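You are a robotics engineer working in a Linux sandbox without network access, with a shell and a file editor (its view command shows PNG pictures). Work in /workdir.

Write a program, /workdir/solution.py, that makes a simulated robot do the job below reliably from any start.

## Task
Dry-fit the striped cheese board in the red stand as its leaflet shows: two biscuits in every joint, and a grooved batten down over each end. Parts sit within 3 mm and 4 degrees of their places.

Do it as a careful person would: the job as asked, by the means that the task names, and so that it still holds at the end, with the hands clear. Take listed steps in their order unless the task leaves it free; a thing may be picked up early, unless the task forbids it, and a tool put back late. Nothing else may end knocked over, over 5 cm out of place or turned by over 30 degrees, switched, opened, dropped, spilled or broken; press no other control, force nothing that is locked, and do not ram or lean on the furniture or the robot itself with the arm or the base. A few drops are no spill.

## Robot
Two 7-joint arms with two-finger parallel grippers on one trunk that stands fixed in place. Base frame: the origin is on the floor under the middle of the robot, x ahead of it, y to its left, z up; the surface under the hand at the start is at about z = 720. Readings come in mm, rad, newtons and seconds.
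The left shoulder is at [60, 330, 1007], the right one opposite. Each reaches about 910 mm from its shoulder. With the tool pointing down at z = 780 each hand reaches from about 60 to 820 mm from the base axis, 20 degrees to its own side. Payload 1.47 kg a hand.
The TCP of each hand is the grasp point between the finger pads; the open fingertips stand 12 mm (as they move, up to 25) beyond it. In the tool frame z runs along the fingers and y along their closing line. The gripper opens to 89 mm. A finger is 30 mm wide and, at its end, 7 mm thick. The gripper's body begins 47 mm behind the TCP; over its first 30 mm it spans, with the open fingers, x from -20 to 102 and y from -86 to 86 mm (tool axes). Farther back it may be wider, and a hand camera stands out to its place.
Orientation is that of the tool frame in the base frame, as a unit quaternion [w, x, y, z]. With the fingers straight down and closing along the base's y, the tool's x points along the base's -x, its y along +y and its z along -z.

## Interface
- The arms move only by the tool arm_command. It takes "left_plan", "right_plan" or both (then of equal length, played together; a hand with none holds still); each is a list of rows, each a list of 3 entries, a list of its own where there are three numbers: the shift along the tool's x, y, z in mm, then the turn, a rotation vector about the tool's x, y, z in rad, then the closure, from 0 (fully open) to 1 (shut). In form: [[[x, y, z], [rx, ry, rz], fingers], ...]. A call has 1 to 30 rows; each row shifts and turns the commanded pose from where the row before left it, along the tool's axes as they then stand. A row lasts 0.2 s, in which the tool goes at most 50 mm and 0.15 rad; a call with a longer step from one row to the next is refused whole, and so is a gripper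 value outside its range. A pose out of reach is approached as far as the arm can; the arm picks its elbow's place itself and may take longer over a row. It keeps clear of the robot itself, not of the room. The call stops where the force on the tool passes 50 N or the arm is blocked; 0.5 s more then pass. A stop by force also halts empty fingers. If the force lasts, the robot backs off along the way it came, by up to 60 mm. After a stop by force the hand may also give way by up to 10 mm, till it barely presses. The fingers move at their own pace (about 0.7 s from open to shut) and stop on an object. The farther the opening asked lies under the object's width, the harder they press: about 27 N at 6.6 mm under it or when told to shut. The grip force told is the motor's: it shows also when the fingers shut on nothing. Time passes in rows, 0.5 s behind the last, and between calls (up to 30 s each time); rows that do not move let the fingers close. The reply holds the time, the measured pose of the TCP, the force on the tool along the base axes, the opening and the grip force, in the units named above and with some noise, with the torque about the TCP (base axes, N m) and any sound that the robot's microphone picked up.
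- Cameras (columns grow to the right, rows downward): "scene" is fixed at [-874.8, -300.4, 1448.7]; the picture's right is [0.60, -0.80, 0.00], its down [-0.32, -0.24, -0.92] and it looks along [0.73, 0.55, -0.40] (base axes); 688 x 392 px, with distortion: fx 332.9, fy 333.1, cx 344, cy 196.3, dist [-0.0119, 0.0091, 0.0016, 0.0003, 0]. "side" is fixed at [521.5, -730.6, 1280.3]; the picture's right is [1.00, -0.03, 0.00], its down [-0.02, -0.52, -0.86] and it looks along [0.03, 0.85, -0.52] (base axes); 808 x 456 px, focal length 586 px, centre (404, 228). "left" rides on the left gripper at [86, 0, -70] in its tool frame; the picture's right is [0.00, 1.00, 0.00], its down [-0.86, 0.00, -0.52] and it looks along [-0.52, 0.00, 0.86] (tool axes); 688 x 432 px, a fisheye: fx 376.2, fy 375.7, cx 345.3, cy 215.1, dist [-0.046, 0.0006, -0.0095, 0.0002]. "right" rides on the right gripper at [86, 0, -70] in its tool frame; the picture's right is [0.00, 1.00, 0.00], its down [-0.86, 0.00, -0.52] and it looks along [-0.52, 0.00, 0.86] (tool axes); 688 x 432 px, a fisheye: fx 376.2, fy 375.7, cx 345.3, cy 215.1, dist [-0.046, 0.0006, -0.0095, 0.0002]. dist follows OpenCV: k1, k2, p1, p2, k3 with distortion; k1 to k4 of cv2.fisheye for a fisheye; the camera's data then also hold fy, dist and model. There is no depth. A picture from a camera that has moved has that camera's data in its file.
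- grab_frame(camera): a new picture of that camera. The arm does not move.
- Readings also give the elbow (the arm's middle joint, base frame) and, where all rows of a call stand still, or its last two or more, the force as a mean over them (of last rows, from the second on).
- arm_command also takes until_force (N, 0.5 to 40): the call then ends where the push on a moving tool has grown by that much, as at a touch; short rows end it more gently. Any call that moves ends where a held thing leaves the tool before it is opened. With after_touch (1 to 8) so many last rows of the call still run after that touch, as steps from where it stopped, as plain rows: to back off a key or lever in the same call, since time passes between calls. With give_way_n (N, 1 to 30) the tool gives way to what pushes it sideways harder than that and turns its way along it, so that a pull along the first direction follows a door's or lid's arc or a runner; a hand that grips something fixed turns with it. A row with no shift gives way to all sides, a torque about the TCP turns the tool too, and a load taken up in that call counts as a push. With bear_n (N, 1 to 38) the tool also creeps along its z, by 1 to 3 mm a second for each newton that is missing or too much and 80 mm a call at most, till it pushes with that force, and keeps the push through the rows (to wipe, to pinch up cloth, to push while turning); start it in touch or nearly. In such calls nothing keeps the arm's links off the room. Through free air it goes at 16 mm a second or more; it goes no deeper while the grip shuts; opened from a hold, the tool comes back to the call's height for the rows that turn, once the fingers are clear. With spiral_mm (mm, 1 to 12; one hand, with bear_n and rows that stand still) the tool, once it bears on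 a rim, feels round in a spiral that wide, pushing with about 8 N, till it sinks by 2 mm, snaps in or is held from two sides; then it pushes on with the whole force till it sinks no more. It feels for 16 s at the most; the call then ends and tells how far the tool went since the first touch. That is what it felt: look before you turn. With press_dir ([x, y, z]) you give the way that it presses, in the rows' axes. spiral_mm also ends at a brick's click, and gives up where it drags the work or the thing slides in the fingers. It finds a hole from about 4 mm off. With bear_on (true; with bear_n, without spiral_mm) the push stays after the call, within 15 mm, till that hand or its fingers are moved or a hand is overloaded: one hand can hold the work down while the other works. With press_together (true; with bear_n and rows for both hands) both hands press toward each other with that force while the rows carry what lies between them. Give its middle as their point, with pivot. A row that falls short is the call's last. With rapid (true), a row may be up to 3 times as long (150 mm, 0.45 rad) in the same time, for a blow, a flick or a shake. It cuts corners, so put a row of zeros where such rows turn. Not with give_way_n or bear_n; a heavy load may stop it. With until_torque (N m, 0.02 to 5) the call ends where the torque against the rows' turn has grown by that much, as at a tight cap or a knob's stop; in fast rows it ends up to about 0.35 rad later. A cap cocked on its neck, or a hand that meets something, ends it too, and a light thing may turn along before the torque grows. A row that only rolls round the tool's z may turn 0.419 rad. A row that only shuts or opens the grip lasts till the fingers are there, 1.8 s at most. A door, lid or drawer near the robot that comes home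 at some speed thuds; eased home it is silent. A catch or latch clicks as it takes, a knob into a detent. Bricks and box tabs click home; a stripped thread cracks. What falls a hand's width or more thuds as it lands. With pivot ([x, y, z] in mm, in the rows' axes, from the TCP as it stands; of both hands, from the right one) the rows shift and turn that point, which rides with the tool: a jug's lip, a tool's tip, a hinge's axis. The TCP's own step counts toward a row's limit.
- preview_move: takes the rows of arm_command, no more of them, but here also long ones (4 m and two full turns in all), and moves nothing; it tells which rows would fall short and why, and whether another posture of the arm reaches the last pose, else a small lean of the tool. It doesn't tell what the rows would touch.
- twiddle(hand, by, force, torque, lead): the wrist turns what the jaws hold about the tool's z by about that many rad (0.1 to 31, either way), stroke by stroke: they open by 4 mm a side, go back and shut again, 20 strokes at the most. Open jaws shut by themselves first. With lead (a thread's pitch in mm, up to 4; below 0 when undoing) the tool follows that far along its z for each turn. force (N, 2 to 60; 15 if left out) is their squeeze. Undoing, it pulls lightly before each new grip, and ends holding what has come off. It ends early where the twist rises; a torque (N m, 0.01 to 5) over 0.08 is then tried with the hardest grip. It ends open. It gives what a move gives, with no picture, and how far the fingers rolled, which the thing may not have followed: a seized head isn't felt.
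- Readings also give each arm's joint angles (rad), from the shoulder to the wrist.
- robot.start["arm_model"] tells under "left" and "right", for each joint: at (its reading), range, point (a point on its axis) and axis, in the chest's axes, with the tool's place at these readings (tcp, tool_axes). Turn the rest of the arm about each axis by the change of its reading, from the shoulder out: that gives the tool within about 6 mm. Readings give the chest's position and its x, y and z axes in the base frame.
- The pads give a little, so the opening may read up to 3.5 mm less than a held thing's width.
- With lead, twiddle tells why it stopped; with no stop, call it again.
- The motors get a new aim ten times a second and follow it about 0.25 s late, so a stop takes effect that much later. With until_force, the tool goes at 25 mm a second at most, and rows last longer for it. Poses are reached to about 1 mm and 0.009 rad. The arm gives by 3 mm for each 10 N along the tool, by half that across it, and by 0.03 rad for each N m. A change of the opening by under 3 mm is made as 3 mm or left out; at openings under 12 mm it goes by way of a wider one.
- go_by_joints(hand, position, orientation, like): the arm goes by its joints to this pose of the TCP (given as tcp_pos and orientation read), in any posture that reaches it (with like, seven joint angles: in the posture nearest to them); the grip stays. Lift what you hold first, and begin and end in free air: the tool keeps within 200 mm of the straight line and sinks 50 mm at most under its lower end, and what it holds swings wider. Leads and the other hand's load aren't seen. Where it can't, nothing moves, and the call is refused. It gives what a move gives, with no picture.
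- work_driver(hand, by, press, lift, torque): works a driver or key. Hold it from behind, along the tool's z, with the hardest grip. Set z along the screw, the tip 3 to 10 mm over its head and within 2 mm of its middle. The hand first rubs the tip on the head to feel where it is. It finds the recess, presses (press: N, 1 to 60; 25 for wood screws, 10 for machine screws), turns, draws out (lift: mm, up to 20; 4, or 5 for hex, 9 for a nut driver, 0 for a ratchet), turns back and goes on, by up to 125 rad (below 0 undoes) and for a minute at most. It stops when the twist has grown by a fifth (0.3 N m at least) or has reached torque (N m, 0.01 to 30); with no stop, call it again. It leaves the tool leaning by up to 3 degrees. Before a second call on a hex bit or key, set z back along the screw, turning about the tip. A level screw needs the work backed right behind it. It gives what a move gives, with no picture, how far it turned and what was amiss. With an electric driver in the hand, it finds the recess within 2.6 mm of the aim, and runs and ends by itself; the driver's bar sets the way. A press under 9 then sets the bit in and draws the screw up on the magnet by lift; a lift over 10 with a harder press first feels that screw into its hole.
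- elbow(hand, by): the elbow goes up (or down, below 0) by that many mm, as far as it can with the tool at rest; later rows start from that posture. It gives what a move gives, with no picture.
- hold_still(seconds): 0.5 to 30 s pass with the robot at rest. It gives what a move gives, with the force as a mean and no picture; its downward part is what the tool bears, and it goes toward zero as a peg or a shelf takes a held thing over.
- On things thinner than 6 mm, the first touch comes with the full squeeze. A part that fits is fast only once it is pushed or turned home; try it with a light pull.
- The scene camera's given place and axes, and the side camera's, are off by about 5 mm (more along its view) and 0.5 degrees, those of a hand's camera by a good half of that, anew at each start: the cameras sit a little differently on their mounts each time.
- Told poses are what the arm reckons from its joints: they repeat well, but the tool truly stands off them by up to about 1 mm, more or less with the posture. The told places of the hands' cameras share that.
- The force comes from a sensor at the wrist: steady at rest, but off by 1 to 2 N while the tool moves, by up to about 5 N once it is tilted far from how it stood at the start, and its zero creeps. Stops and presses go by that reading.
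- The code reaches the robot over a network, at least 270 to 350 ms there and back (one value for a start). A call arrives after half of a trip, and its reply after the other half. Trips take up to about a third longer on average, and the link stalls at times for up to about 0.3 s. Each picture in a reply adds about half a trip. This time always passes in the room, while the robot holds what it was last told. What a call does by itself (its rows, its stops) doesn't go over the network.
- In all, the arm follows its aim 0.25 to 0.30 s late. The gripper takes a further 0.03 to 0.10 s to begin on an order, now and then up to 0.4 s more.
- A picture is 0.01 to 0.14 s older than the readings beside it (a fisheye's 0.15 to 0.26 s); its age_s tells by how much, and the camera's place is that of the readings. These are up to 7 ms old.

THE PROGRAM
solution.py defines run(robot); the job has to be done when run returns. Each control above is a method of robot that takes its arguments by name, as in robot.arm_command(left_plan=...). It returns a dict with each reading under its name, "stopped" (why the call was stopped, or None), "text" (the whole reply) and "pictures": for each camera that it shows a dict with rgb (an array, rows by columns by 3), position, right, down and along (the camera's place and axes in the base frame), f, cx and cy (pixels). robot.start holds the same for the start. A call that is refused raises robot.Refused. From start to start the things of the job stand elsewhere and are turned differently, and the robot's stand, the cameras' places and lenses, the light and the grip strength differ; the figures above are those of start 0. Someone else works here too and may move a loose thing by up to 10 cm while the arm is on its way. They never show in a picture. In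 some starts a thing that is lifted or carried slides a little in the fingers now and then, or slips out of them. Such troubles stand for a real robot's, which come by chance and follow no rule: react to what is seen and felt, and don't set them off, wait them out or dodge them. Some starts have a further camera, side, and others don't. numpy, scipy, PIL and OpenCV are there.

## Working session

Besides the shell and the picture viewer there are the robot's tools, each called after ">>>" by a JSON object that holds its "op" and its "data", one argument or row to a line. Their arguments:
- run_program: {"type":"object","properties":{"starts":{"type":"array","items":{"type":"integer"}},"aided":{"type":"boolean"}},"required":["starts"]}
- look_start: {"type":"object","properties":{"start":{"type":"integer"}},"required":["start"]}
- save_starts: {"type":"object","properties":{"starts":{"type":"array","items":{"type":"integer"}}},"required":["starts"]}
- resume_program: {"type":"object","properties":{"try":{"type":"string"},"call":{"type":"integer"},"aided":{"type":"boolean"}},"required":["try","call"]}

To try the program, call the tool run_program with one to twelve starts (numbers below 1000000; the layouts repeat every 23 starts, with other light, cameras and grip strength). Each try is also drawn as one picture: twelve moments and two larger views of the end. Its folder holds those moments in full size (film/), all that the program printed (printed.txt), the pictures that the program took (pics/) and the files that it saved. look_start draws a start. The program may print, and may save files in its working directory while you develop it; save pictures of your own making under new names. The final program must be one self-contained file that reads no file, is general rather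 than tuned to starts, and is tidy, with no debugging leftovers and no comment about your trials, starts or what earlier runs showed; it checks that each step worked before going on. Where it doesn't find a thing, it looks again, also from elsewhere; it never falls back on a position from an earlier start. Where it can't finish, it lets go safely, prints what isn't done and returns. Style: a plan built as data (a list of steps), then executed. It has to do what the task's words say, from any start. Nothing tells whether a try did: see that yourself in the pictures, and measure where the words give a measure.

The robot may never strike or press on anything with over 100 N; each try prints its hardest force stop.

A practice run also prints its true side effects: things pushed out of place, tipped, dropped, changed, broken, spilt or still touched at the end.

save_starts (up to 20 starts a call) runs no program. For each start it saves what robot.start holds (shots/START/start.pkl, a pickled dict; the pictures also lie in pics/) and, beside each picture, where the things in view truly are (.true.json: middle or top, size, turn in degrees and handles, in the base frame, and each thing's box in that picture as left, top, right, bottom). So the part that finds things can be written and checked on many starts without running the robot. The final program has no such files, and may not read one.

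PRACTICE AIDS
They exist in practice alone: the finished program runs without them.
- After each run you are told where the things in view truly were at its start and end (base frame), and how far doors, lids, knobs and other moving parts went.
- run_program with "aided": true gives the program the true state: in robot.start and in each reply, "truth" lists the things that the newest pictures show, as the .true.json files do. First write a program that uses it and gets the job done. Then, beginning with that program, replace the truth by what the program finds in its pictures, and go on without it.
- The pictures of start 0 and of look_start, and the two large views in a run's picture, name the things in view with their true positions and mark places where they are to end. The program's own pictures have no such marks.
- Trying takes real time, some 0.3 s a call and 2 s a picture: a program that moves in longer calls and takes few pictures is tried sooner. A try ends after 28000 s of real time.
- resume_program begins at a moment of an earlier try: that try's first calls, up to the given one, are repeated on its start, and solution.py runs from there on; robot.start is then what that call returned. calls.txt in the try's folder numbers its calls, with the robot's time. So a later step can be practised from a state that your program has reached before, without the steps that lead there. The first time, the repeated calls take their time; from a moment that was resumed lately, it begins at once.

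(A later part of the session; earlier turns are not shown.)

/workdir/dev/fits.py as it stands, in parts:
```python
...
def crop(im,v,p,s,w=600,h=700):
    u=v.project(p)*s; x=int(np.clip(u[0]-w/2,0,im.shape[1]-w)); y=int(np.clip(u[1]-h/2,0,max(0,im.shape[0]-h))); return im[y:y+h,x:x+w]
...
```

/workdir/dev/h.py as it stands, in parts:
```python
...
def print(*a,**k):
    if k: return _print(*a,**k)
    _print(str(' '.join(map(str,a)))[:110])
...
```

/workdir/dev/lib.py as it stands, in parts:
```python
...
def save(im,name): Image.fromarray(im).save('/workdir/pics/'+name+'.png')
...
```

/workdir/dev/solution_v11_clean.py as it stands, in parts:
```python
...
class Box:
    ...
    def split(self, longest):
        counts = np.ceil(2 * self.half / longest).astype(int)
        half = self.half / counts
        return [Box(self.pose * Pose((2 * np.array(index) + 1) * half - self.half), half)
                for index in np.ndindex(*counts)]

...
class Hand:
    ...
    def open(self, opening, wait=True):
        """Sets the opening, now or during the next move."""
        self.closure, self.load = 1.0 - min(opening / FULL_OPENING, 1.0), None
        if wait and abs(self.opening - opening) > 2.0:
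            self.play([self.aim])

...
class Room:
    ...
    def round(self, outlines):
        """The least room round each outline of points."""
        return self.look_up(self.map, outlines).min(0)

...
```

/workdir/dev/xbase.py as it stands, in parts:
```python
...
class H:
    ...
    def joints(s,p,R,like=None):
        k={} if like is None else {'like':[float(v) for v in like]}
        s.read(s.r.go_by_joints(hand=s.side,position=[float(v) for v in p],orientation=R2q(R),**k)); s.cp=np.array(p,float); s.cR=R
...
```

View /workdir/pics/m.png

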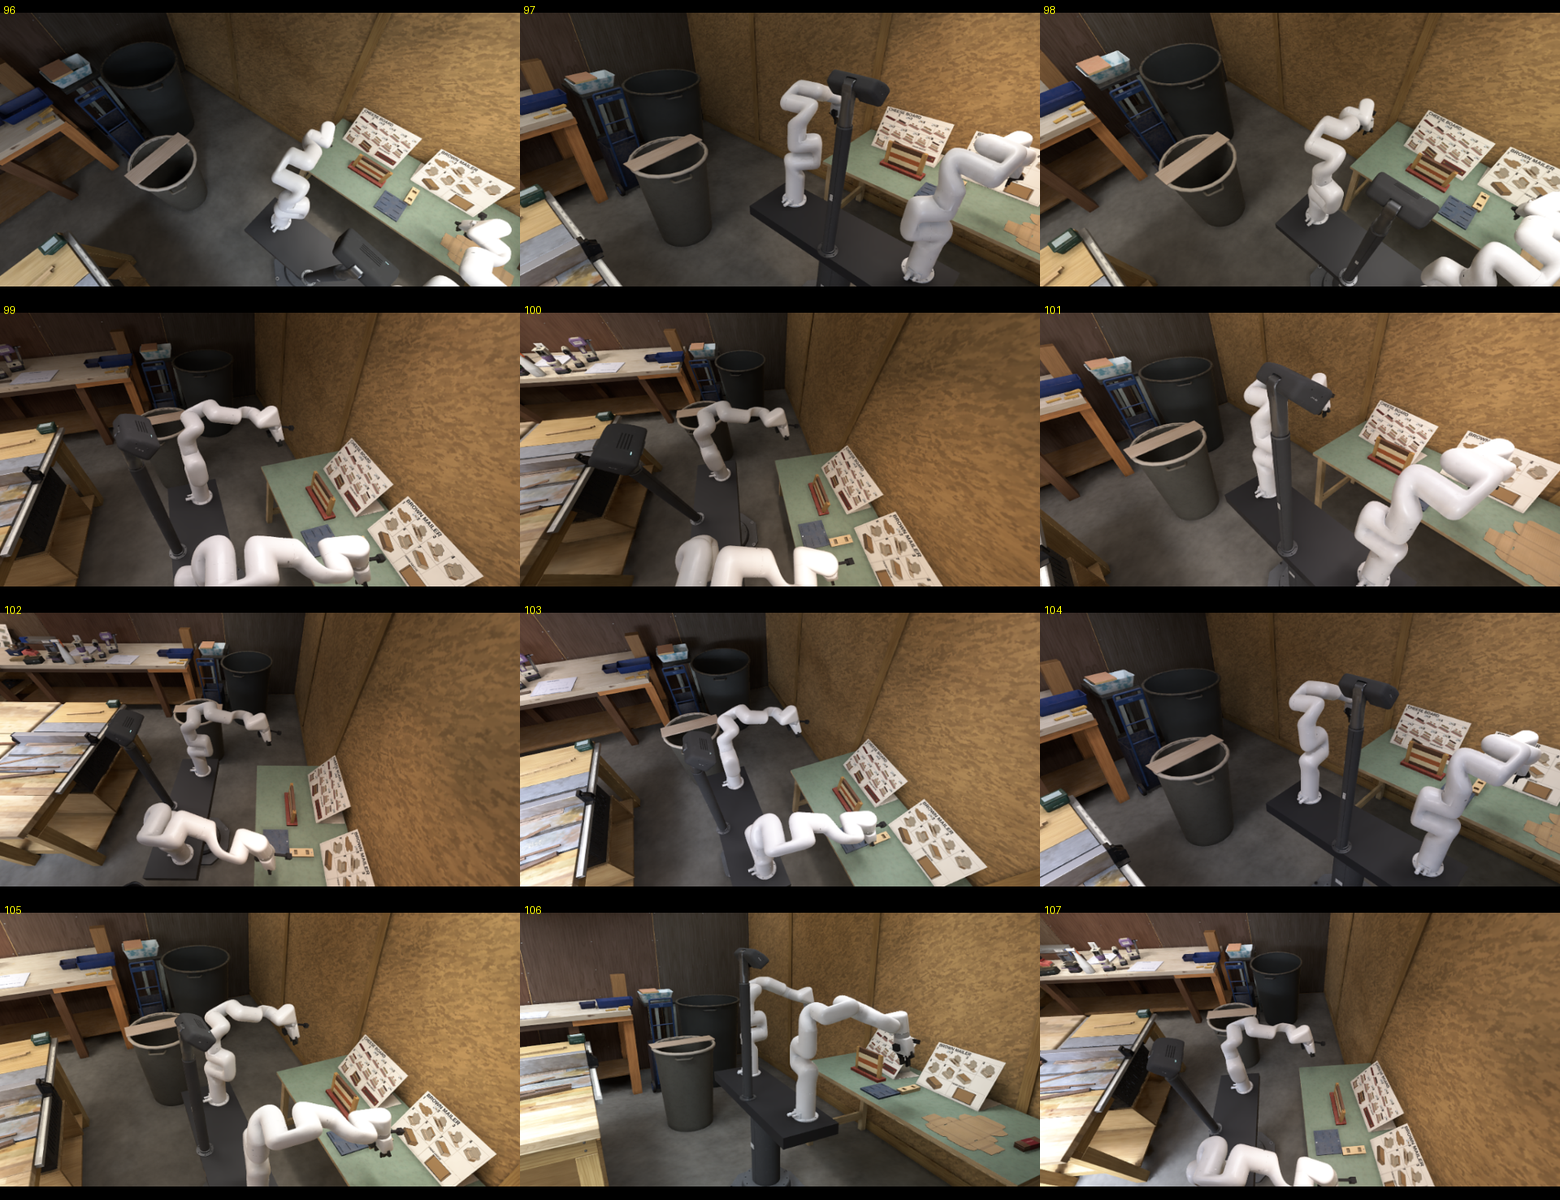

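```bash
cd /workdir; cat runs/037_start97/pics/415_left.json | head -c 700; echo; python3 - <<'E'
import json,glob,numpy as np
for f in sorted(glob.glob('runs/037_start99/pics/*.json')):
    d=json.load(open(f)); print(f.split('/')[-1][:-5], np.round(d['position']).astype(int).tolist(), np.round(d['along'],1).tolist(), end=' | ')
E
```

```text
{"position": [724.4, 190.1, 1060.5], "right": [-1.0, 0.0021, 0.0044], "down": [0.0012, 0.9816, -0.1909], "along": [-0.0047, -0.1909, -0.9816], "f": 376.2, "cx": 345.3, "cy": 215.1, "fy": 375.7, "dist": [-0.046, 0.0006, -0.0095, 0.0002], "model": "fisheye", "age_s": 0.222}
000_left [331, 201, 1084] [0.5, -0.0, -0.9] | 000_right [352, -146, 1084] [0.5, 0.0, -0.9] | 000_scene [115, -717, 2048] [0.2, 0.7, -0.7] | 000_side [-766, 2526, 1857] [0.6, -0.4, -0.6] | 006_left [597, 402, 1129] [0.2, -0.0, -1.0] | 009_left [597, 172, 1130] [0.2, -0.0, -1.0] | 013_right [598, -349, 1128] [0.2, 0.0, -1.0] | 015_right [597, -120, 1128] [0.2, 0.0, -1.0] | 018_right [722, 71, 975] [0.0, 0.1, -1.0] | 022_left [726, 126, 972] [-0.0, -0.1, -1.0] | 024_left [771, 236, 945] [0.3, -0.1, -1.0] | 027_left [775, 206, 895] [0.3, -0.1, -1.0] | 033_left [680, 92, 906] [-0.0, -0.1, -1.0] | 043_left [725, 121, 970] [0.0, -0.1, -1.0] | 046_left [680, -131, 898] [0.0, -0.4, -0.9] | 048_left [680, -165, 895] [0.0, -0.4, -0.9] | 055_left [724, 166, 957] [0.0, -0.4, -0.9] | 063_left [634, 203, 928] [0.0, -0.4, -0.9] | 066_left [680, -74, 906] [0.0, -0.2, -1.0] | 068_left [681, -103, 895] [0.0, -0.2, -1.0] | 075_left [724, 141, 957] [0.0, -0.2, -1.0] | 083_left [634, 74, 936] [0.0, -0.2, -1.0] | 089_left [626, 287, 952] [0.1, 0.0, -1.0] | 092_left [653, 294, 899] [0.1, 0.0, -1.0] | 098_left [679, 92, 941] [-0.0, -0.1, -1.0] | 106_left [725, 121, 1003] [0.0, -0.1, -1.0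] | 108_left [636, -162, 905] [-0.0, -0.1, -1.0] | 111_left [637, -191, 894] [0.0, -0.1, -1.0] | 116_left [724, 140, 990] [0.0, -0.1, -1.0] | 126_left [634, 169, 969] [0.0, -0.1, -1.0] | 129_right [634, -119, 910] [0.0, 0.2, -1.0] | 132_right [636, -88, 894] [0.0, 0.2, -1.0] | 137_right [725, 61, 992] [-0.0, 0.2, -1.0] | 146_right [633, 26, 972] [-0.0, 0.2, -1.0] | 150_left [585, 93, 950] [-0.0, -0.1, -1.0] | 152_left [578, 65, 897] [-0.0, -0.1, -1.0] | 158_left [677, 89, 972] [0.0, -0.1, -1.0] | 167_left [725, 121, 1038] [-0.0, -0.1, -1.0] | 169_left [593, -160, 905] [-0.0, -0.2, -1.0] | 171_left [592, -190, 894] [-0.0, -0.2, -1.0] | 177_left [724, 142, 1026] [-0.0, -0.2, -1.0] | 185_left [634, 170, 1004] [0.0, -0.2, -1.0] | 189_right [590, -120, 909] [-0.0, 0.2, -1.0] | 191_right [592, -87, 894] [-0.0, 0.2, -1.0] | 196_right [724, 62, 1025] [-0.0, 0.2, -1.0] | 203_right [633, 26, 1006] [0.0, 0.2, -1.0] | 206_left [589, 367, 951] [0.1, -0.0, -1.0] | 209_left [619, 364, 899] [0.1, -0.0, -1.0] | 214_left [679, 92, 1009] [0.0, -0.1, -1.0] | 223_left [725, 122, 1071] [0.0, -0.1, -1.0] | 225_left [549, -162, 906] [0.0, -0.2, -1.0] | 227_left [548, -192, 895] [0.0, -0.2, -1.0] | 233_left [724, 141, 1060] [0.0, -0.2, -1.0] | 241_left [635, 171, 1038] [-0.0, -0.1, -1.0] | 243_left [547, -74, 905] [-0.0, -0.1, -1.0] | 246_left [548, -102, 894] [-0.0, -0.1, -1.0] | 251_left [724, 143, 1058] [-0.0, -0.1, -1.0] | 259_left [634, 74, 1038] [-0.0, -0.2, -1.0] | 261_left [703, 448, 952] [0.1, 0.0, -1.0] | 263_left [732, 447, 899] [0.1, 0.0, -1.0] | 268_left [680, 92, 1042] [-0.0, -0.1, -1.0] | 276_left [724, 122, 1105] [0.0, -0.1, -1.0] | 279_right [731, -273, 1045] [-0.0, 0.4, -0.9] | 281_right [730, -235, 1041] [-0.0, 0.4, -0.9] | 287_right [679, -29, 1171] [-0.0, 0.4, -0.9] | 300_right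 [724, -68, 1052] [-0.0, 0.4, -0.9] | 302_right [818, -207, 1058] [-0.1, -0.0, -1.0] | 304_right [839, -208, 1032] [-0.1, -0.0, -1.0] | 318_left [556, 19, 1047] [0.1, 0.2, -1.0] | 320_left [568, 39, 1036] [0.1, 0.2, -1.0] | 326_left [680, 205, 1172] [-0.0, -0.2, -1.0] | 339_left [724, 231, 1060] [0.0, -0.2, -1.0] | 343_right [722, -69, 1051] [0.0, 0.4, -0.9] | 346_left [724, 231, 1059] [0.0, -0.2, -1.0] | 
```

```bash
cd /workdir; cat > dev/joints.py <<'E'
# montage of the last close picture of each joint with both biscuits in: python3 dev/joints.py RUN starts...
import json,glob,sys,numpy as np,cv2
from PIL import Image, ImageDraw
run=sys.argv[1]; starts=sys.argv[2:]
rows=[]
for s in starts:
    P=[]
    for f in sorted(glob.glob(f'runs/{run}_start{s}/pics/*.json')):
        d=json.load(open(f))
        if d.get('model')=='fisheye': P.append((f,d))
    # the stand: from the two bearing pictures
    b=[d for f,d in P if abs(d['position'][2]-974)<12 and abs(d['along'][0])<0.05][:2]
    x0=np.mean([d['position'][0] for d in b]); y0=np.mean([d['position'][1] for d in b])
    row=[]
    for j in range(4):
        z=761+34*j+11.5
        c=[]
        for f,d in P:
            p=np.array(d['position']); a=np.array(d['along'])
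            t=(z-p[2])/a[2]; q=p+t*a
            if abs(t-170)<8 and abs(abs(q[1]-y0)-48)<12 and 35<x0-q[0]<100: c.append((f,d))
        if not c: row.append(Image.new('RGB',(380,130))); continue
        f,d=c[-1]; im=cv2.cvtColor(cv2.imread(f[:-5]+'.png'),cv2.COLOR_BGR2RGB)
        # virtual pinhole looking at the joint
        p=np.array(d['position']); Y,X=np.meshgrid(np.linspace(y0+100,y0-100,380),np.linspace(x0+34,x0-34,130))
        W=np.stack([X,Y,np.full_like(X,z-10)],-1)-p
        C=W@np.array([d['right'],d['down'],d['along']]).T
        K=np.array([[d['f'],0,d['cx']],[0,d['fy'],d['cy']],[0,0,1]])
        uv=cv2.fisheye.distortPoints((C[...,:2]/C[...,2:]).reshape(-1,1,2),K,np.array(d['dist'])).reshape(130,380,2).astype(np.float32)
        t=Image.fromarray(cv2.remap(im,uv[...,0],uv[...,1],cv2.INTER_CUBIC)); ImageDraw.Draw(t).text((2,2),f'{s} j{j+1} {f.split("/")[-1][:-5]}',fill='yellow'); row.append(t)
    rows.append(row)
M=Image.new('RGB',(4*382,132*len(rows)))
for i,r in enumerate(rows):
    for j,t in enumerate(r): M.paste(t,(j*382,i*132))
M.save('pics/m.png')
E
python3 dev/joints.py 037 $(seq 96 107)
```

```text
(no output)
```

View /workdir/pics/m.png

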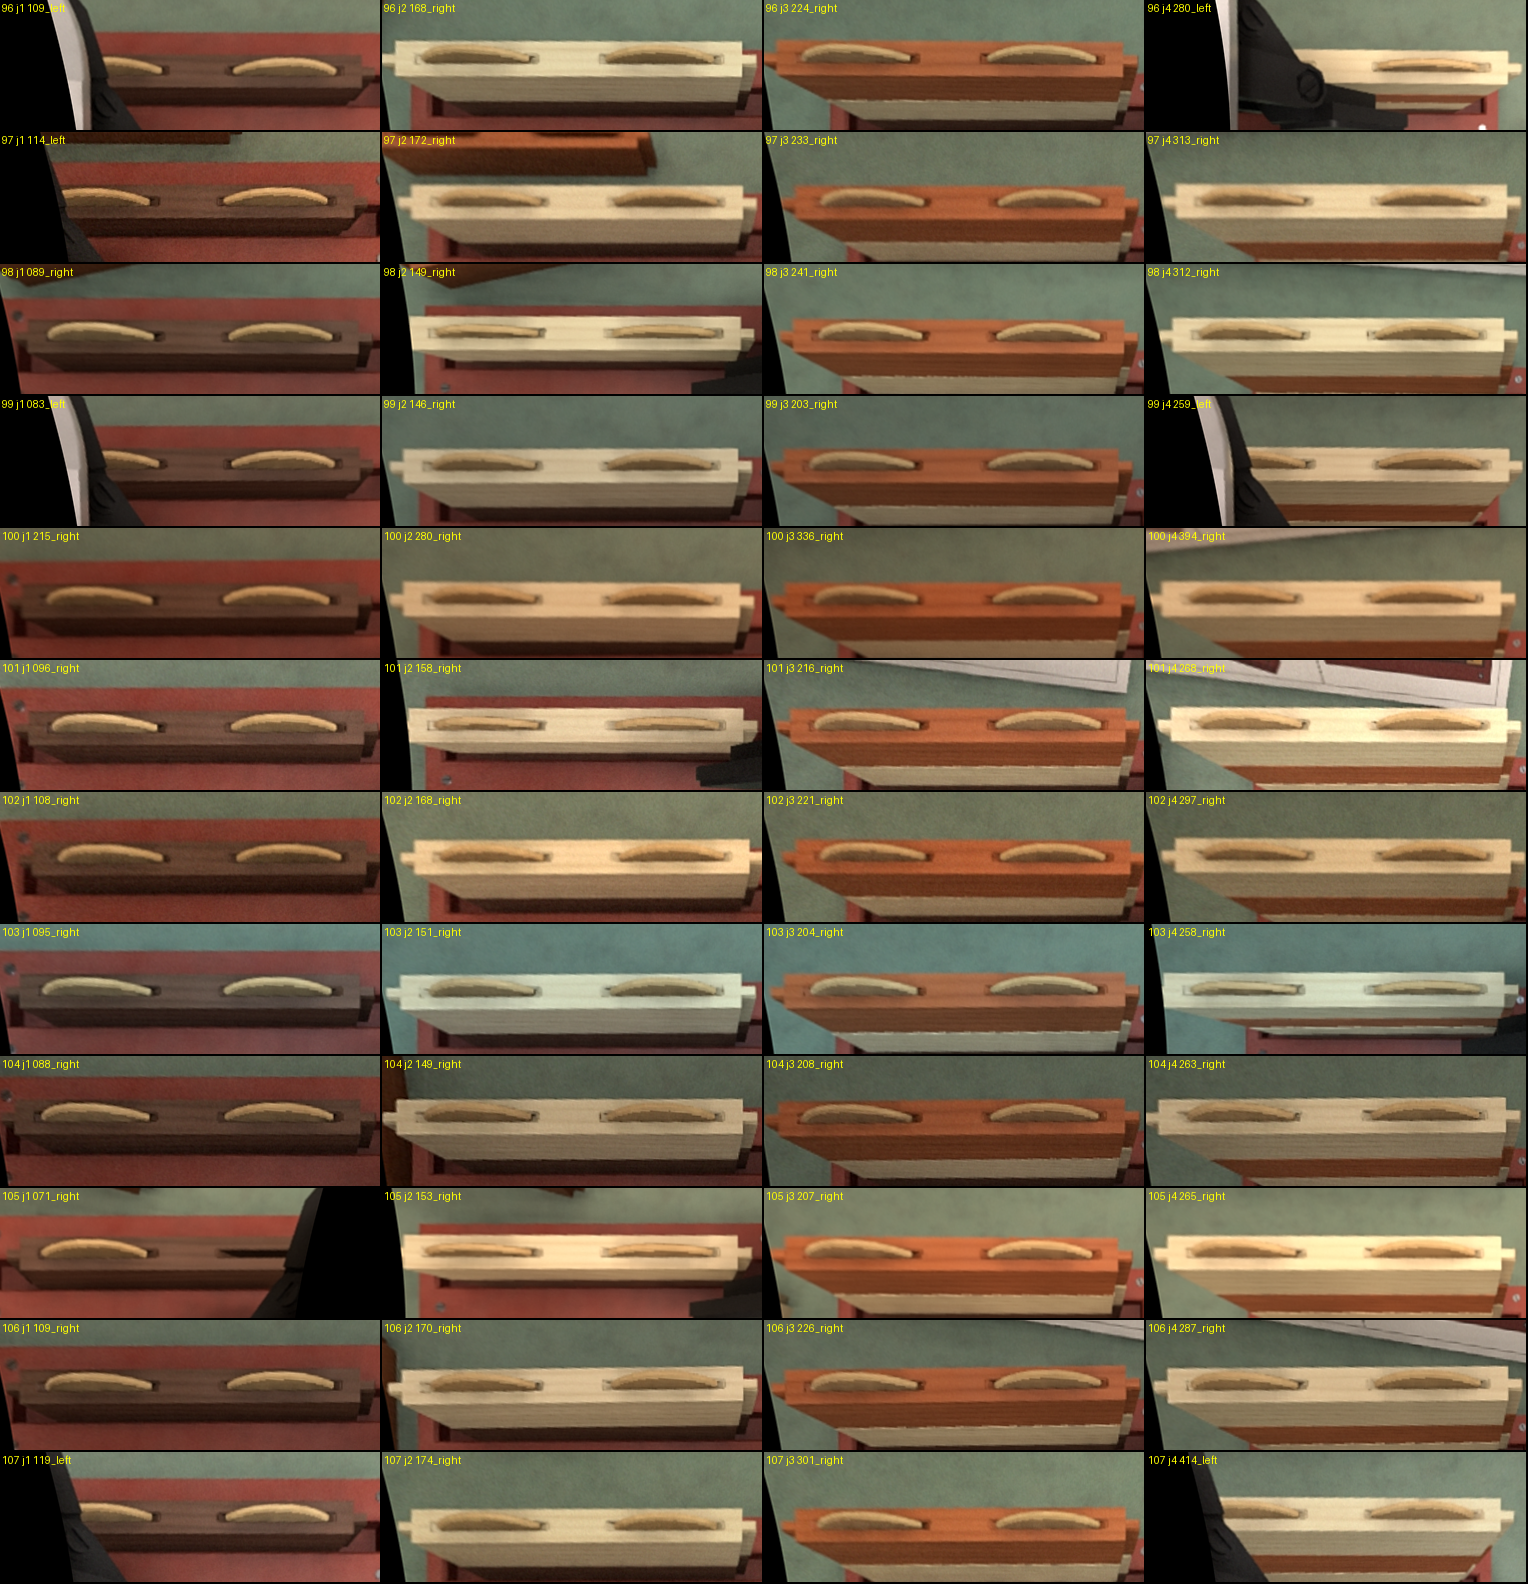

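```bash
cd /workdir; python3 - <<'E'
import json,glob,numpy as np
from PIL import Image, ImageDraw
fs=[f for f in sorted(glob.glob('runs/037_start105/pics/*.png')) if 70<int(f.split('/')[-1][:3])<118]
print([f.split('/')[-1] for f in fs])
M=Image.new('RGB',(3*460,290*((len(fs)+2)//3)))
for i,f in enumerate(fs):
    t=Image.open(f).convert('RGB').resize((460,289)); ImageDraw.Draw(t).text((2,2),f.split('/')[-1],fill='yellow'); M.paste(t,((i%3)*460,(i//3)*290))
M.save('pics/m.png')
E
```

```text
['071_right.png', '075_left.png', '077_left.png', '083_left.png', '093_left.png', '095_left.png', '097_left.png', '103_left.png', '110_left.png', '113_left.png', '115_left.png']
```

View /workdir/pics/m.png

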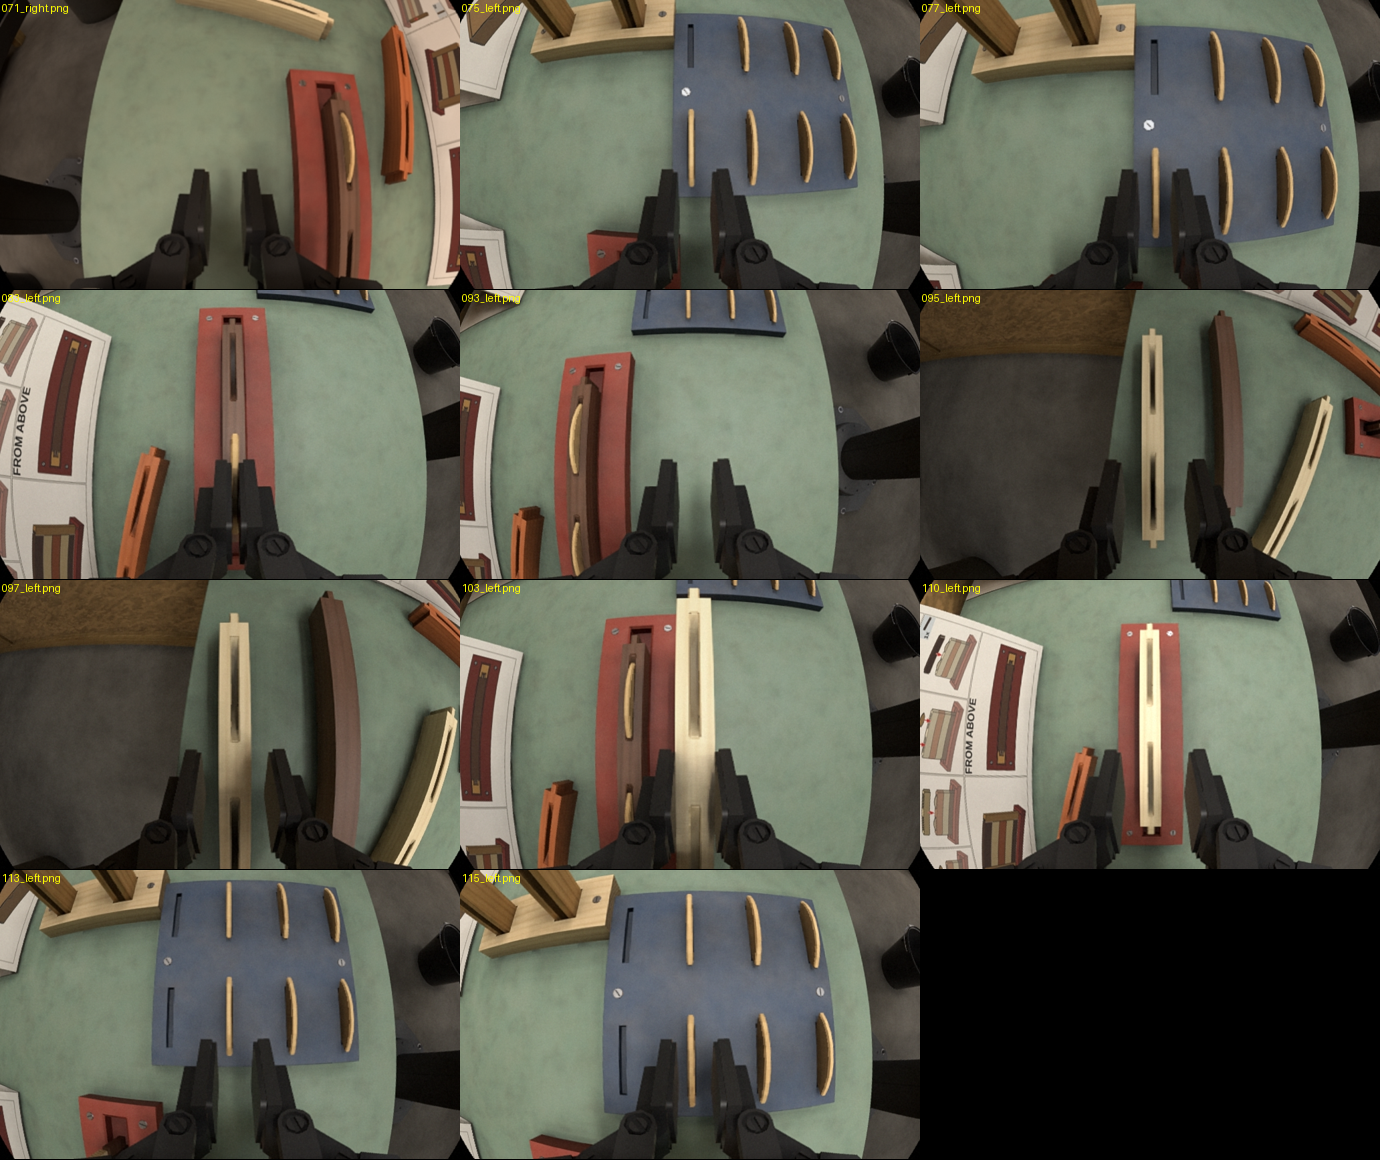

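```bash
cd /workdir; python3 - <<'E'
import json,glob,numpy as np
from PIL import Image, ImageDraw
fs=[f for f in sorted(glob.glob('runs/037_start100/pics/*.png')) if 20<int(f.split('/')[-1][:3])<190]
print([f.split('/')[-1][:-4] for f in fs])
w,h=310,195
M=Image.new('RGB',(5*w,h*((len(fs)+4)//5)))
for i,f in enumerate(fs):
    t=Image.open(f).convert('RGB').resize((w,h)); ImageDraw.Draw(t).text((2,2),f.split('/')[-1],fill='yellow'); M.paste(t,((i%5)*w,(i//5)*h))
M.save('pics/m.png')
E
```

```text
['022_left', '025_left', '027_left', '034_left', '041_left', '044_left', '056_left', '059_left', '061_left', '076_left', '078_left', '081_left', '086_left', '088_left', '093_right', '095_right', '098_right', '100_right', '103_left', '106_left', '112_left', '118_left', '120_left', '123_left', '136_right', '142_right', '151_right', '160_right', '163_right', '165_right', '170_right', '179_right', '185_right', '187_right']
```

View /workdir/pics/m.png

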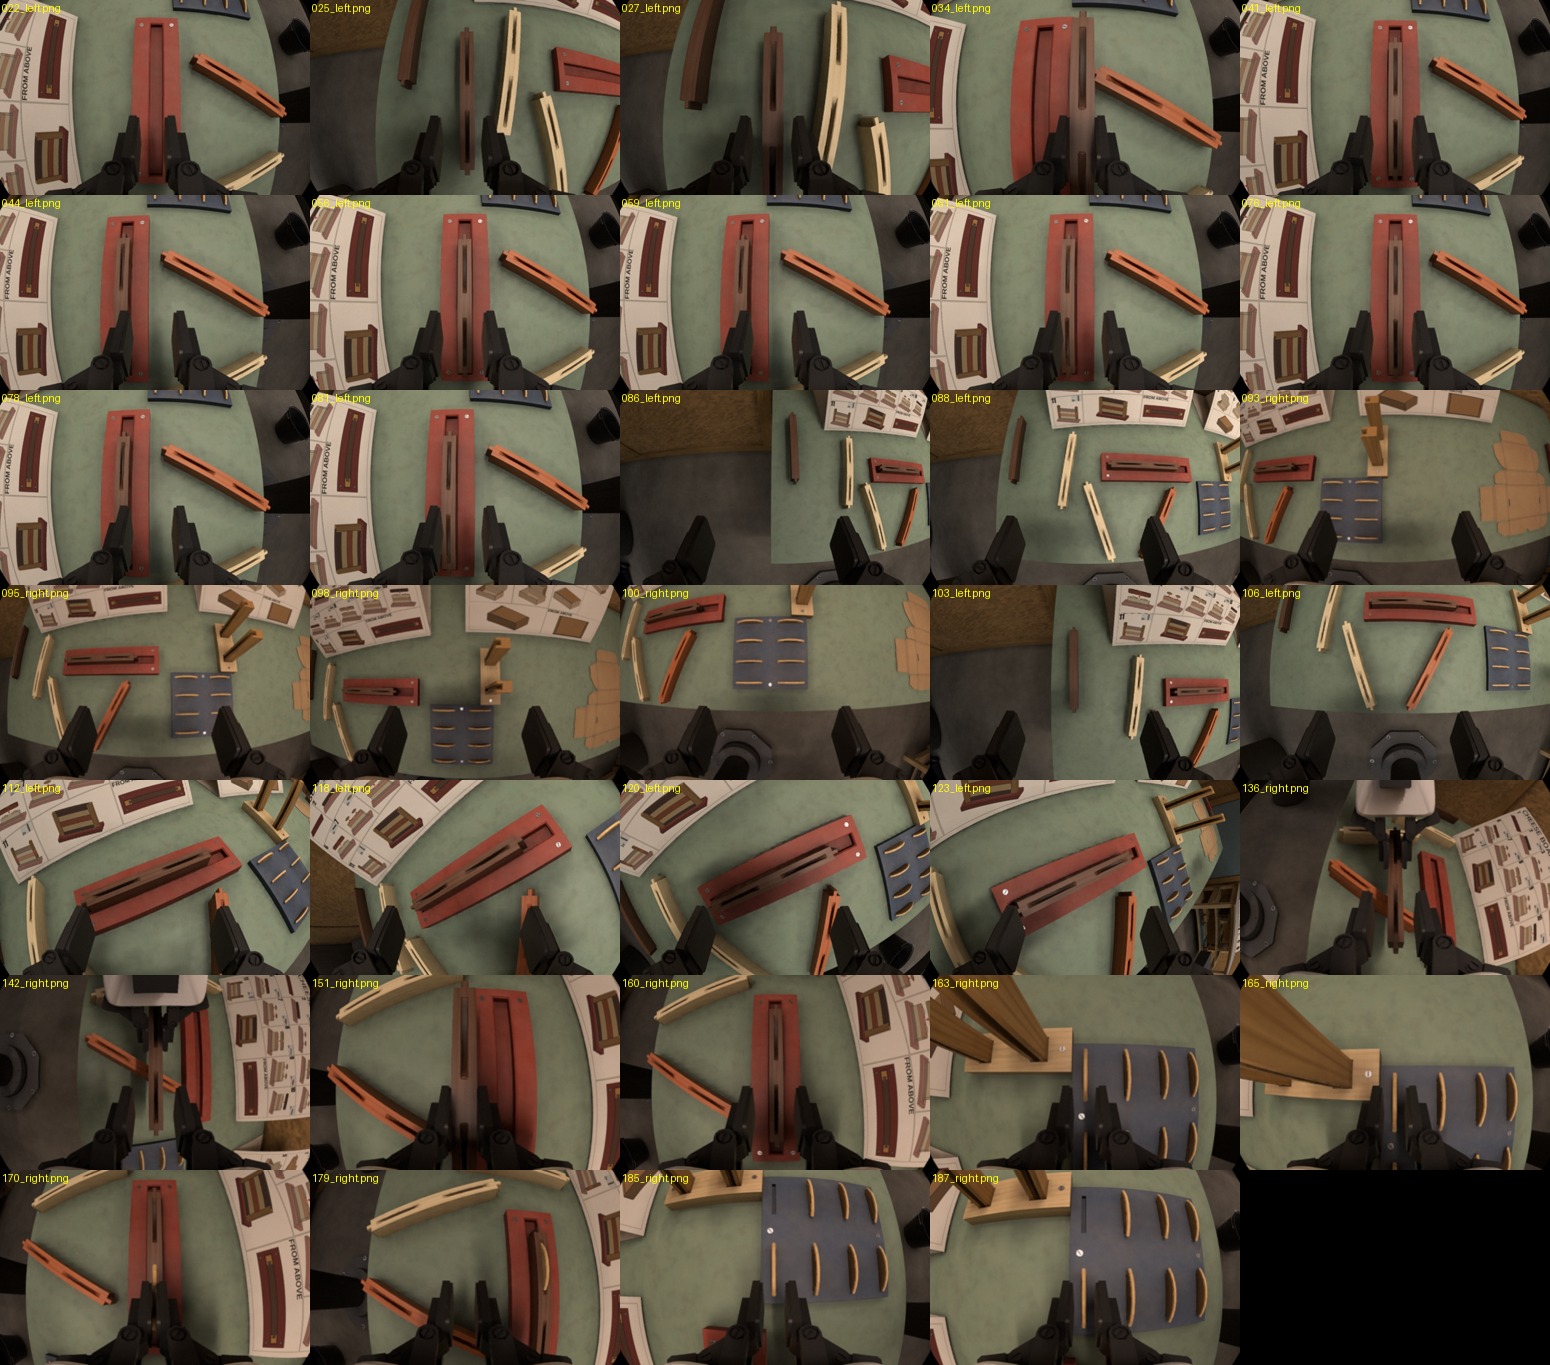

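```bash
cd /workdir; cat src/12_edges.py; sed -n 1,200p runs/037_start100/calls.txt | sed -n 25,82p | tr '\n' ';'
```

```text
# ---------------------------------------------------------------- fitting shapes to the edges in pictures

EDGE_NOISE = 0.25  # pixels


def facing(pieces, eye):
    """Edge pieces (middle, half span, outward direction) with that direction made square to the line of sight."""
    normal = np.cross(pieces[:, 1], pieces[:, 0] - eye)
    normal /= np.linalg.norm(normal, axis=1, keepdims=True)
    normal *= np.where(np.sum(normal * pieces[:, 2], axis=1) < 0, -1.0, 1.0)[:, None]
    return np.stack([pieces[:, 0], pieces[:, 1], normal], axis=1)


def cut_edge(start, end, count, *directions):
    """An edge as short pieces: rows of middle, half span and the directions given."""
    ends = np.linspace(start, end, count + 1)
    return [[(a + b) / 2, (b - a) / 2, *directions] for a, b in zip(ends, ends[1:])]


class Shape:
    """A prism: its section runs anticlockwise in the first two of the axes named, and piece tells how long the
    pieces of its edges are along each of its own axes."""

    def __init__(self, size, section, axes, piece):
        self.half = np.array(size, float) / 2
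        rise = UP * self.half[axes[2]]
        corners = np.array([[*point, 0.0] for point in section])
        sides = np.roll(corners, -1, axis=0) - corners
        sides /= np.linalg.norm(sides, axis=1, keepdims=True)
        normals = np.cross(sides, UP)
        sharp = np.sum(sides * np.roll(sides, 1, axis=0), axis=1) < 0.8
        pieces = []
        for i, (corner, side, normal) in enumerate(zip(corners, sides, normals)):
            j = (i + 1) % len(corners)
            start, end = corner + side * sharp[i], corners[j] - side * sharp[j]
            for way in (1, -1):
                count = math.ceil(np.linalg.norm(end - start) / piece[axes[np.abs(side).argmax()]])
                pieces += cut_edge(start + way * rise, end + way * rise, count, normal, way * UP)
            if sharp[i] and np.cross(sides[i - 1], side)[2] > 0:
                count = math.ceil(2 * rise[2] / piece[axes[2]])
                pieces += cut_edge(corner - rise + UP, corner + rise - UP, count, normal, normals[i - 1])
        self.pieces = np.array(pieces)[..., np.argsort(axes)]

    def box(self, pose):
        return Box(pose, self.half)

    def only(self, wanted):
        """The shape with just those edge pieces whose middles pass a test."""
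        shape = copy.copy(self)
        shape.pieces = self.pieces[wanted(*self.pieces[:, 0].T)]
        return shape

    def edges(self, view, pose, floor):
        """The pieces that border a face turned to the camera and lie above the floor."""
        eye = pose.to_local(view.camera.p)
        middle, span, first, second = self.pieces.transpose(1, 0, 2)
        sight = (eye - middle) / np.linalg.norm(eye - middle, axis=1, keepdims=True)
        shown = np.maximum(np.sum(first * sight, axis=1), np.sum(second * sight, axis=1)) > 0.2
        shown &= pose.to_base(middle)[:, 2] > floor
        return facing(np.stack([middle, span, first + second], axis=1)[shown], eye)


def both_ends(half_section):
    return [*half_section, *[(-u, -v) for u, v in half_section]]


def stave_section():
    (x, y), (tip, tongue) = STAVE[:2] / 2, (STAVE[0] / 2 + TONGUE[0], TONGUE[1] / 2)
    return both_ends([(x, -y), (x, -tongue), (tip, -tongue), (tip, tongue), (x, tongue), (x, y)])


def biscuit_section():
    x, z = BISCUIT[[0, 2]] / 2
    radius = (x * x + z * z) / (2 * z)
    angles = np.linspace(1, -1, 9)[:-1] * math.asin(x / radius)
    return both_ends([(radius * math.sin(a), radius * math.cos(a) + z - radius) for a in angles])


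def batten_section():
    (x, y), lip, floor, groove = BATTEN[:2] / 2, BATTEN[0] / 2 - LIP_CHAMFER, BATTEN[0] / 2 - GROOVE[0], GROOVE[1] / 2
    return [(lip, y), (-x, y), (-x, -y), (lip, -y), (lip, -groove), (floor, -groove), (floor, groove), (lip, groove)]


STAND_SHAPE = Shape(STAND, both_ends([STAND[:2] * (0.5, -0.5), STAND[:2] / 2]), (0, 1, 2), (20.0, 9.0, 20.0))
STAVE_SHAPE = Shape(STAVE + [2 * TONGUE[0], 0, 0], stave_section(), (0, 1, 2), (12.0, 2.5, 12.0))
BISCUIT_SHAPE = Shape(BISCUIT, biscuit_section(), (0, 2, 1), (10.0, 4.0, 10.0))
BATTEN_SHAPE = Shape(BATTEN, batten_section(), (0, 1, 2), (4.5, 4.5, 12.0))
BATTEN_OUTLINE = Shape(BATTEN, both_ends([BATTEN[:2] * (0.5, -0.5), BATTEN[:2] / 2]), (0, 1, 2), (4.5, 4.5, 12.0))
BATTEN_END = BATTEN_SHAPE.only(lambda x, y, z: z > BATTEN[2] / 2 - 1)
BATTEN_RIM = BATTEN_END.only(lambda x, y, z: (x < 1 - BATTEN[0] / 2) | (abs(y) > BATTEN[1] / 2 - 1))  # the sharp edges


class Profiles:
    """Colour contrast across each edge piece, as a function of the offset from it."""

    STEP = 0.15

    def __init__(self, view, pose, pieces, reach, brighter_outside=False):
        self.view, self.pieces = view, pieces
        self.middle = pose.to_base(pieces[:, 0])
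        span, self.normal = pieces[:, 1] @ pose.R.T, pieces[:, 2] @ pose.R.T
        margin = 8
        count = int(reach / self.STEP) + margin
        offsets = np.arange(-count, count + 1) * self.STEP
        along = np.linspace(-0.92, 0.92, 13)
        points = (self.middle[:, None, None] + along[:, None, None] * span[:, None, None]
                  + offsets[:, None] * self.normal[:, None, None])
        colours, seen = view.sample(points)
        slope = gaussian_filter1d(colours.mean(1), 2.5, axis=1, order=1) / self.STEP
        contrast = np.maximum(slope.sum(2), 0) / 1.7 if brighter_outside else np.linalg.norm(slope, axis=2)
        self.seen = minimum_filter1d(seen.all(1), 9, axis=1)[:, margin:-margin]
        self.contrast = contrast[:, margin:-margin] * self.seen
        self.offsets = offsets[margin:-margin]

    def support(self, shifts):
        """How well the pieces lie on edges when they are offset by each row of shifts."""
        value = np.log1p(self.contrast / 6.0)
        index = np.clip(np.round((shifts - self.offsets[0]) / self.STEP).astype(int), 0, len(self.offsets) - 1)
        return value[np.arange(len(value)), index].sum(-1)

    def peaks(self, least=3.0):
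        """The pieces that show an edge, and the pixel at which each shows it."""
        c = self.contrast
        is_peak = np.zeros(c.shape, bool)
        is_peak[:, 1:-1] = ((c[:, 1:-1] >= c[:, :-2]) & (c[:, 1:-1] > c[:, 2:])
                            & self.seen[:, :-2] & self.seen[:, 2:])
        weighted = c * is_peak * np.exp(-(self.offsets / self.offsets[-1]) ** 2)
        rows = np.flatnonzero(weighted.max(1) > least)
        best = weighted[rows].argmax(1)
        before, top, after = (c[rows, best + k] for k in (-1, 0, 1))
        offset = self.offsets[best] + self.STEP * 0.5 * (before - after) / (before - 2 * top + after - 1e-9)
        return self.pieces[rows], self.view.project(self.middle[rows] + offset[:, None] * self.normal[rows])

    def in_sight(self):
        return self.pieces[self.seen[:, len(self.offsets) // 2]]


def edge_gaps(view, camera, pose, pieces, pixels):
    """Distance in pixels by which found edges lie outside the projected pieces."""
    middle = pieces[:, 0]
    a, b, c = view.project(pose.to_base([middle, middle + 0.05 * pieces[:, 1], middle + 0.2 * pieces[:, 2]]), camera)
    across = (b - a)[:, ::-1] * [1, -1]
    across /= np.linalg.norm(across, axis=1, keepdims=True) + 1e-12
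    across *= np.sign(np.sum(across * (c - a), axis=1))[:, None]
    return np.sum(across * (pixels - a), axis=1)


def solve(gaps, leeway):
    """Robust least squares: the parameters, each held near zero by its leeway, that close the gaps."""
    leeway = np.asarray(leeway, float)

    def residuals(x):
        gap = gaps(x * leeway) / EDGE_NOISE
        return np.concatenate([np.sign(gap) * 2.0 * np.sqrt(np.log1p(gap * gap / 4.0) + 1e-12), x])

    plain = least_squares(lambda x: np.concatenate([gaps(x * leeway) / EDGE_NOISE, x]),
                          np.zeros(len(leeway)), loss="soft_l1", f_scale=2.0, max_nfev=25).x
    return least_squares(residuals, plain, max_nfev=25).x * leeway


def best_step(sights, pose, slack, size):
    """Coarse search, within the slack, for the shift and turn with most edge support."""
    counts = np.minimum(np.ceil(slack / np.repeat([0.6, 0.6 / size], 3)), [45, 20, 20, 20, 20, 20]).astype(int)
    steps = np.stack(np.meshgrid(*[np.linspace(-s, s, 2 * n + 1) for s, n in zip(slack, counts)]), -1).reshape(-1, 6)
    score = -0.3 * np.sum((steps / np.maximum(slack, 1e-9)) ** 2, axis=1)
    for view, pieces in sights:
        effect = np.hstack([pieces[:, 2], np.cross(pieces[:, 0], pieces[:, 2])])
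        score += Profiles(view, pose, pieces, (np.abs(effect) @ slack).max() + 1.0).support(steps @ effect.T)
    return steps[score.argmax()]


def locate(views, shape, guess, slack, leeway, floor=BENCH_Z + 2, whole=True):
    """Moves a guessed pose onto the edges seen.

    Slack is how far to search and leeway how far the guess is trusted, as shifts and turns in its own axes.
    Returns the pose and the share of the edges in sight that were found, lengthwise or crosswise, whichever is less.
    Unless the whole pose is asked for, the ends may be out of sight.
    """
    def sights(pose):
        pairs = [(view, shape.edges(view, pose, floor)) for view in views]
        return [(view, pieces) for view, pieces in pairs if len(pieces)]

    slack = np.array(slack, float)
    step = best_step(sights(guess), guess, slack, shape.half.max())
    for reach in (1.5, 1.2, 0.9):
        pose, searched = guess.nudged(step), step * (slack > 0)
        profiles = [Profiles(view, pose, pieces, reach) for view, pieces in sights(pose)]
        found = [(profile.view, *profile.peaks()) for profile in profiles]
        if not found:
            return guess, 0.0

        def gaps(x):
            moved = guess.nudged(searched + x[:6])
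            return np.concatenate([edge_gaps(view, view.camera, moved, pieces, pixels) - x[6]
                                   for view, pieces, pixels in found])

        change = solve(gaps, [*leeway, 0.2])
        step = searched + change[:6]
    matched = np.concatenate([pieces for _, pieces, _ in found])[np.abs(gaps(change)) < 1.2]
    in_sight = np.concatenate([profile.in_sight() for profile in profiles])
    found, sought = (np.bincount(np.abs(pieces[:, 1, 0]) > 1e-6, minlength=2) for pieces in (matched, in_sight))
    crosswise, lengthwise = found / np.maximum(sought, 1)
    if not whole and (crosswise < 0.4 or sought[0] < 2):
        return guess.nudged(step * [0, 1, 1, 1, 1, 1]), lengthwise * (sought[1] > 5)
    return guess.nudged(step), min(crosswise, lengthwise)


def best_fit(fits):
    return max(fits, key=lambda fit: fit[1])


def edge_strength(views, shape, pose, floor=BENCH_Z + 2):
    """How sharply the pictures show the edges of a thing at this pose."""
    sights = [(view, shape.edges(view, pose, floor)) for view in views]
    profiles = [Profiles(view, pose, pieces, 0.45) for view, pieces in sights if len(pieces)]
    return sum(np.log1p(profile.contrast.max(1) / 6.0).sum() for profile in profiles)


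def locate_resting(views, shape, guess, shift, twist, floor=BENCH_Z + 2, whole=True):
    """Locates a thing that rests at a known height and may only be shifted, and twisted about the vertical."""
    upright = np.abs(guess.R[2]) > 0.7
    slack = [*np.where(upright, 0.0, shift), *np.where(upright, twist, 0.0)]
    leeway = [*np.where(upright, 1.0, 2.0), *np.where(upright, max(twist, 0.004) / 2, 0.002)]
    return locate(views, shape, guess, slack, leeway, floor, whole)


def locate_top(views, shape, guess, shift, twist, whole=True):
    """Locates a resting thing by the edges of its top alone."""
    return locate_resting(views, shape, guess, shift, twist, shape.box(guess).corners()[:, 2].max() - 6.0, whole)


def locate_held(view, shape, expected):
    """Locates a gripped thing, which can only have slid in the plane of the finger pads. The camera sees just the tip
    of a biscuit and the upper end of a batten."""
    if shape is BISCUIT_SHAPE:
        pose, share = locate([view], shape, expected, [8, 0, 0, 0, 0, 0], [4, 0.5, 0.3, 0.003, 0.003, 0.005])
        return pose if share > 0.4 else expected, 1.0
    if shape is BATTEN_SHAPE:
        views, guesses = [view.uncovered()], [expected.raised(-drop) for drop in range(0, 50, 8)]
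        poses = [locate(views, BATTEN_END, guess, [8, 0, 4, 0, 0, 0], [4, 0.5, 4, 0.002, 0.002, 0.01])[0]
                 for guess in guesses]
        pose = max(poses, key=lambda pose: edge_strength(views, BATTEN_END, pose))
        return locate(views, BATTEN_RIM, pose, np.zeros(6), [1, 0.5, 1, 0.002, 0.002, 0.01])
    leeway = [5, 0.5, 3, 0.003, 0.003, 0.005]
    pose, share = best_fit(locate([view], shape, expected, [along, 0.6, 9, 0, 0, 0], leeway, whole=whole)
                           for along, whole in ((10, False), (2, True)))
    slid = abs(expected.to_local(pose.p)[0]) > 1.5 or expected.p[2] - pose.p[2] > 2.5
    return pose if slid else expected, share


def rolled_fits(views, shape, guess, degrees, across, along):
    """The poses of a thing that may lie anyhow, located once for each of these rolls about its length."""
    length = shape.half == shape.half.max()
    for roll in np.radians(degrees):
        pose = guess * Pose(R=turn(length * roll))
        pose = locate(views, shape, pose, [*~length * across, *length * 0.2], [1, 1, 1, 0.05, 0.05, 0.05], 0.0)[0]
        slack = [*length * along, *~length * 3.0 / shape.half.max()]
        yield locate(views, shape, pose, slack, [2, 2, 2, 0.1, 0.1, 0.1], 0.0)[0]


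def mean_edge_strength(views, shape, pose):
    return edge_strength(views, shape, pose, 0.0) / sum(len(shape.edges(view, pose, 0.0)) for view in views)


def locate_offered(views, shape, expected):
    """Locates a thing in the other hand. A biscuit that is held by its tips may have rolled, a long part slid."""
    rolls, shares = ((0, 20, -20, 40, -40), (0,)) if shape is BISCUIT_SHAPE else ((0,), (0, 0.35, -0.35, 0.7, -0.7))
    guesses = [expected * Pose(share * shape.half * (shape.half > 50)) for share in shares]
    poses = [pose for guess in guesses for pose in rolled_fits(views, shape, guess, rolls, 6.0, shape.half.max() / 5)]
    return max([expected, *poses], key=lambda pose: mean_edge_strength(views, shape, pose))


25 66.1 s grab_frame;26 68.1 s arm_command;27 71.1 s arm_command;28 72.8 s arm_command;29 74.3 s arm_command;30 76.0 s arm_command;31 76.3 s grab_frame;32 78.3 s arm_command;33 78.6 s grab_frame;34 80.8 s arm_command;35 83.0 s arm_command;36 84.5 s arm_command;37 85.5 s arm_command;38 87.0 s arm_command;39 89.2 s arm_command;40 90.4 s arm_command;41 91.7 s arm_command;42 93.4 s arm_command;43 93.7 s grab_frame;44 95.7 s arm_command;45 96.0 s grab_frame;46 97.8 s arm_command;47 98.1 s grab_frame;48 100.4 s arm_command;49 102.6 s arm_command;50 103.9 s arm_command;51 105.0 s arm_command;52 106.4 s arm_command;53 108.1 s arm_command;54 109.7 s arm_command;55 111.9 s arm_command;56 113.2 s arm_command;57 114.4 s arm_command;58 116.1 s arm_command;59 116.7 s grab_frame;60 118.6 s arm_command;61 118.9 s grab_frame;62 120.7 s arm_command;63 121.1 s grab_frame;64 123.0 s arm_command;65 124.5 s arm_command;66 128.3 s arm_command;67 128.6 s grab_frame;68 131.3 s arm_command;69 131.6 s grab_frame;70 134.5 s arm_command;71 136.2 s arm_command;72 138.3 s arm_command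;73 138.6 s grab_frame;74 141.3 s arm_command;75 141.6 s grab_frame;76 151.9 s arm_command;77 152.2 s grab_frame;78 154.7 s arm_command;79 155.1 s grab_frame;80 157.6 s arm_command;81 159.7 s arm_command;82 160.0 s grab_frame;
```

```bash
cd /workdir; python3 - <<'E'
from PIL import Image, ImageDraw
fs=['034_left','041_left','044_left','056_left','076_left','160_right']
M=Image.new('RGB',(6*260,864))
for i,f in enumerate(fs):
    im=Image.open(f'runs/037_start100/pics/{f}.png').convert('RGB')
    cx={'034_left':345,'044_left':280}.get(f,345)
    t=im.crop((cx-65,0,cx+65,432)).resize((260,864),Image.LANCZOS); ImageDraw.Draw(t).text((2,2),f,fill='yellow'); M.paste(t,(i*260,0))
M.save('pics/m.png')
E
```

```text
(no output)
```

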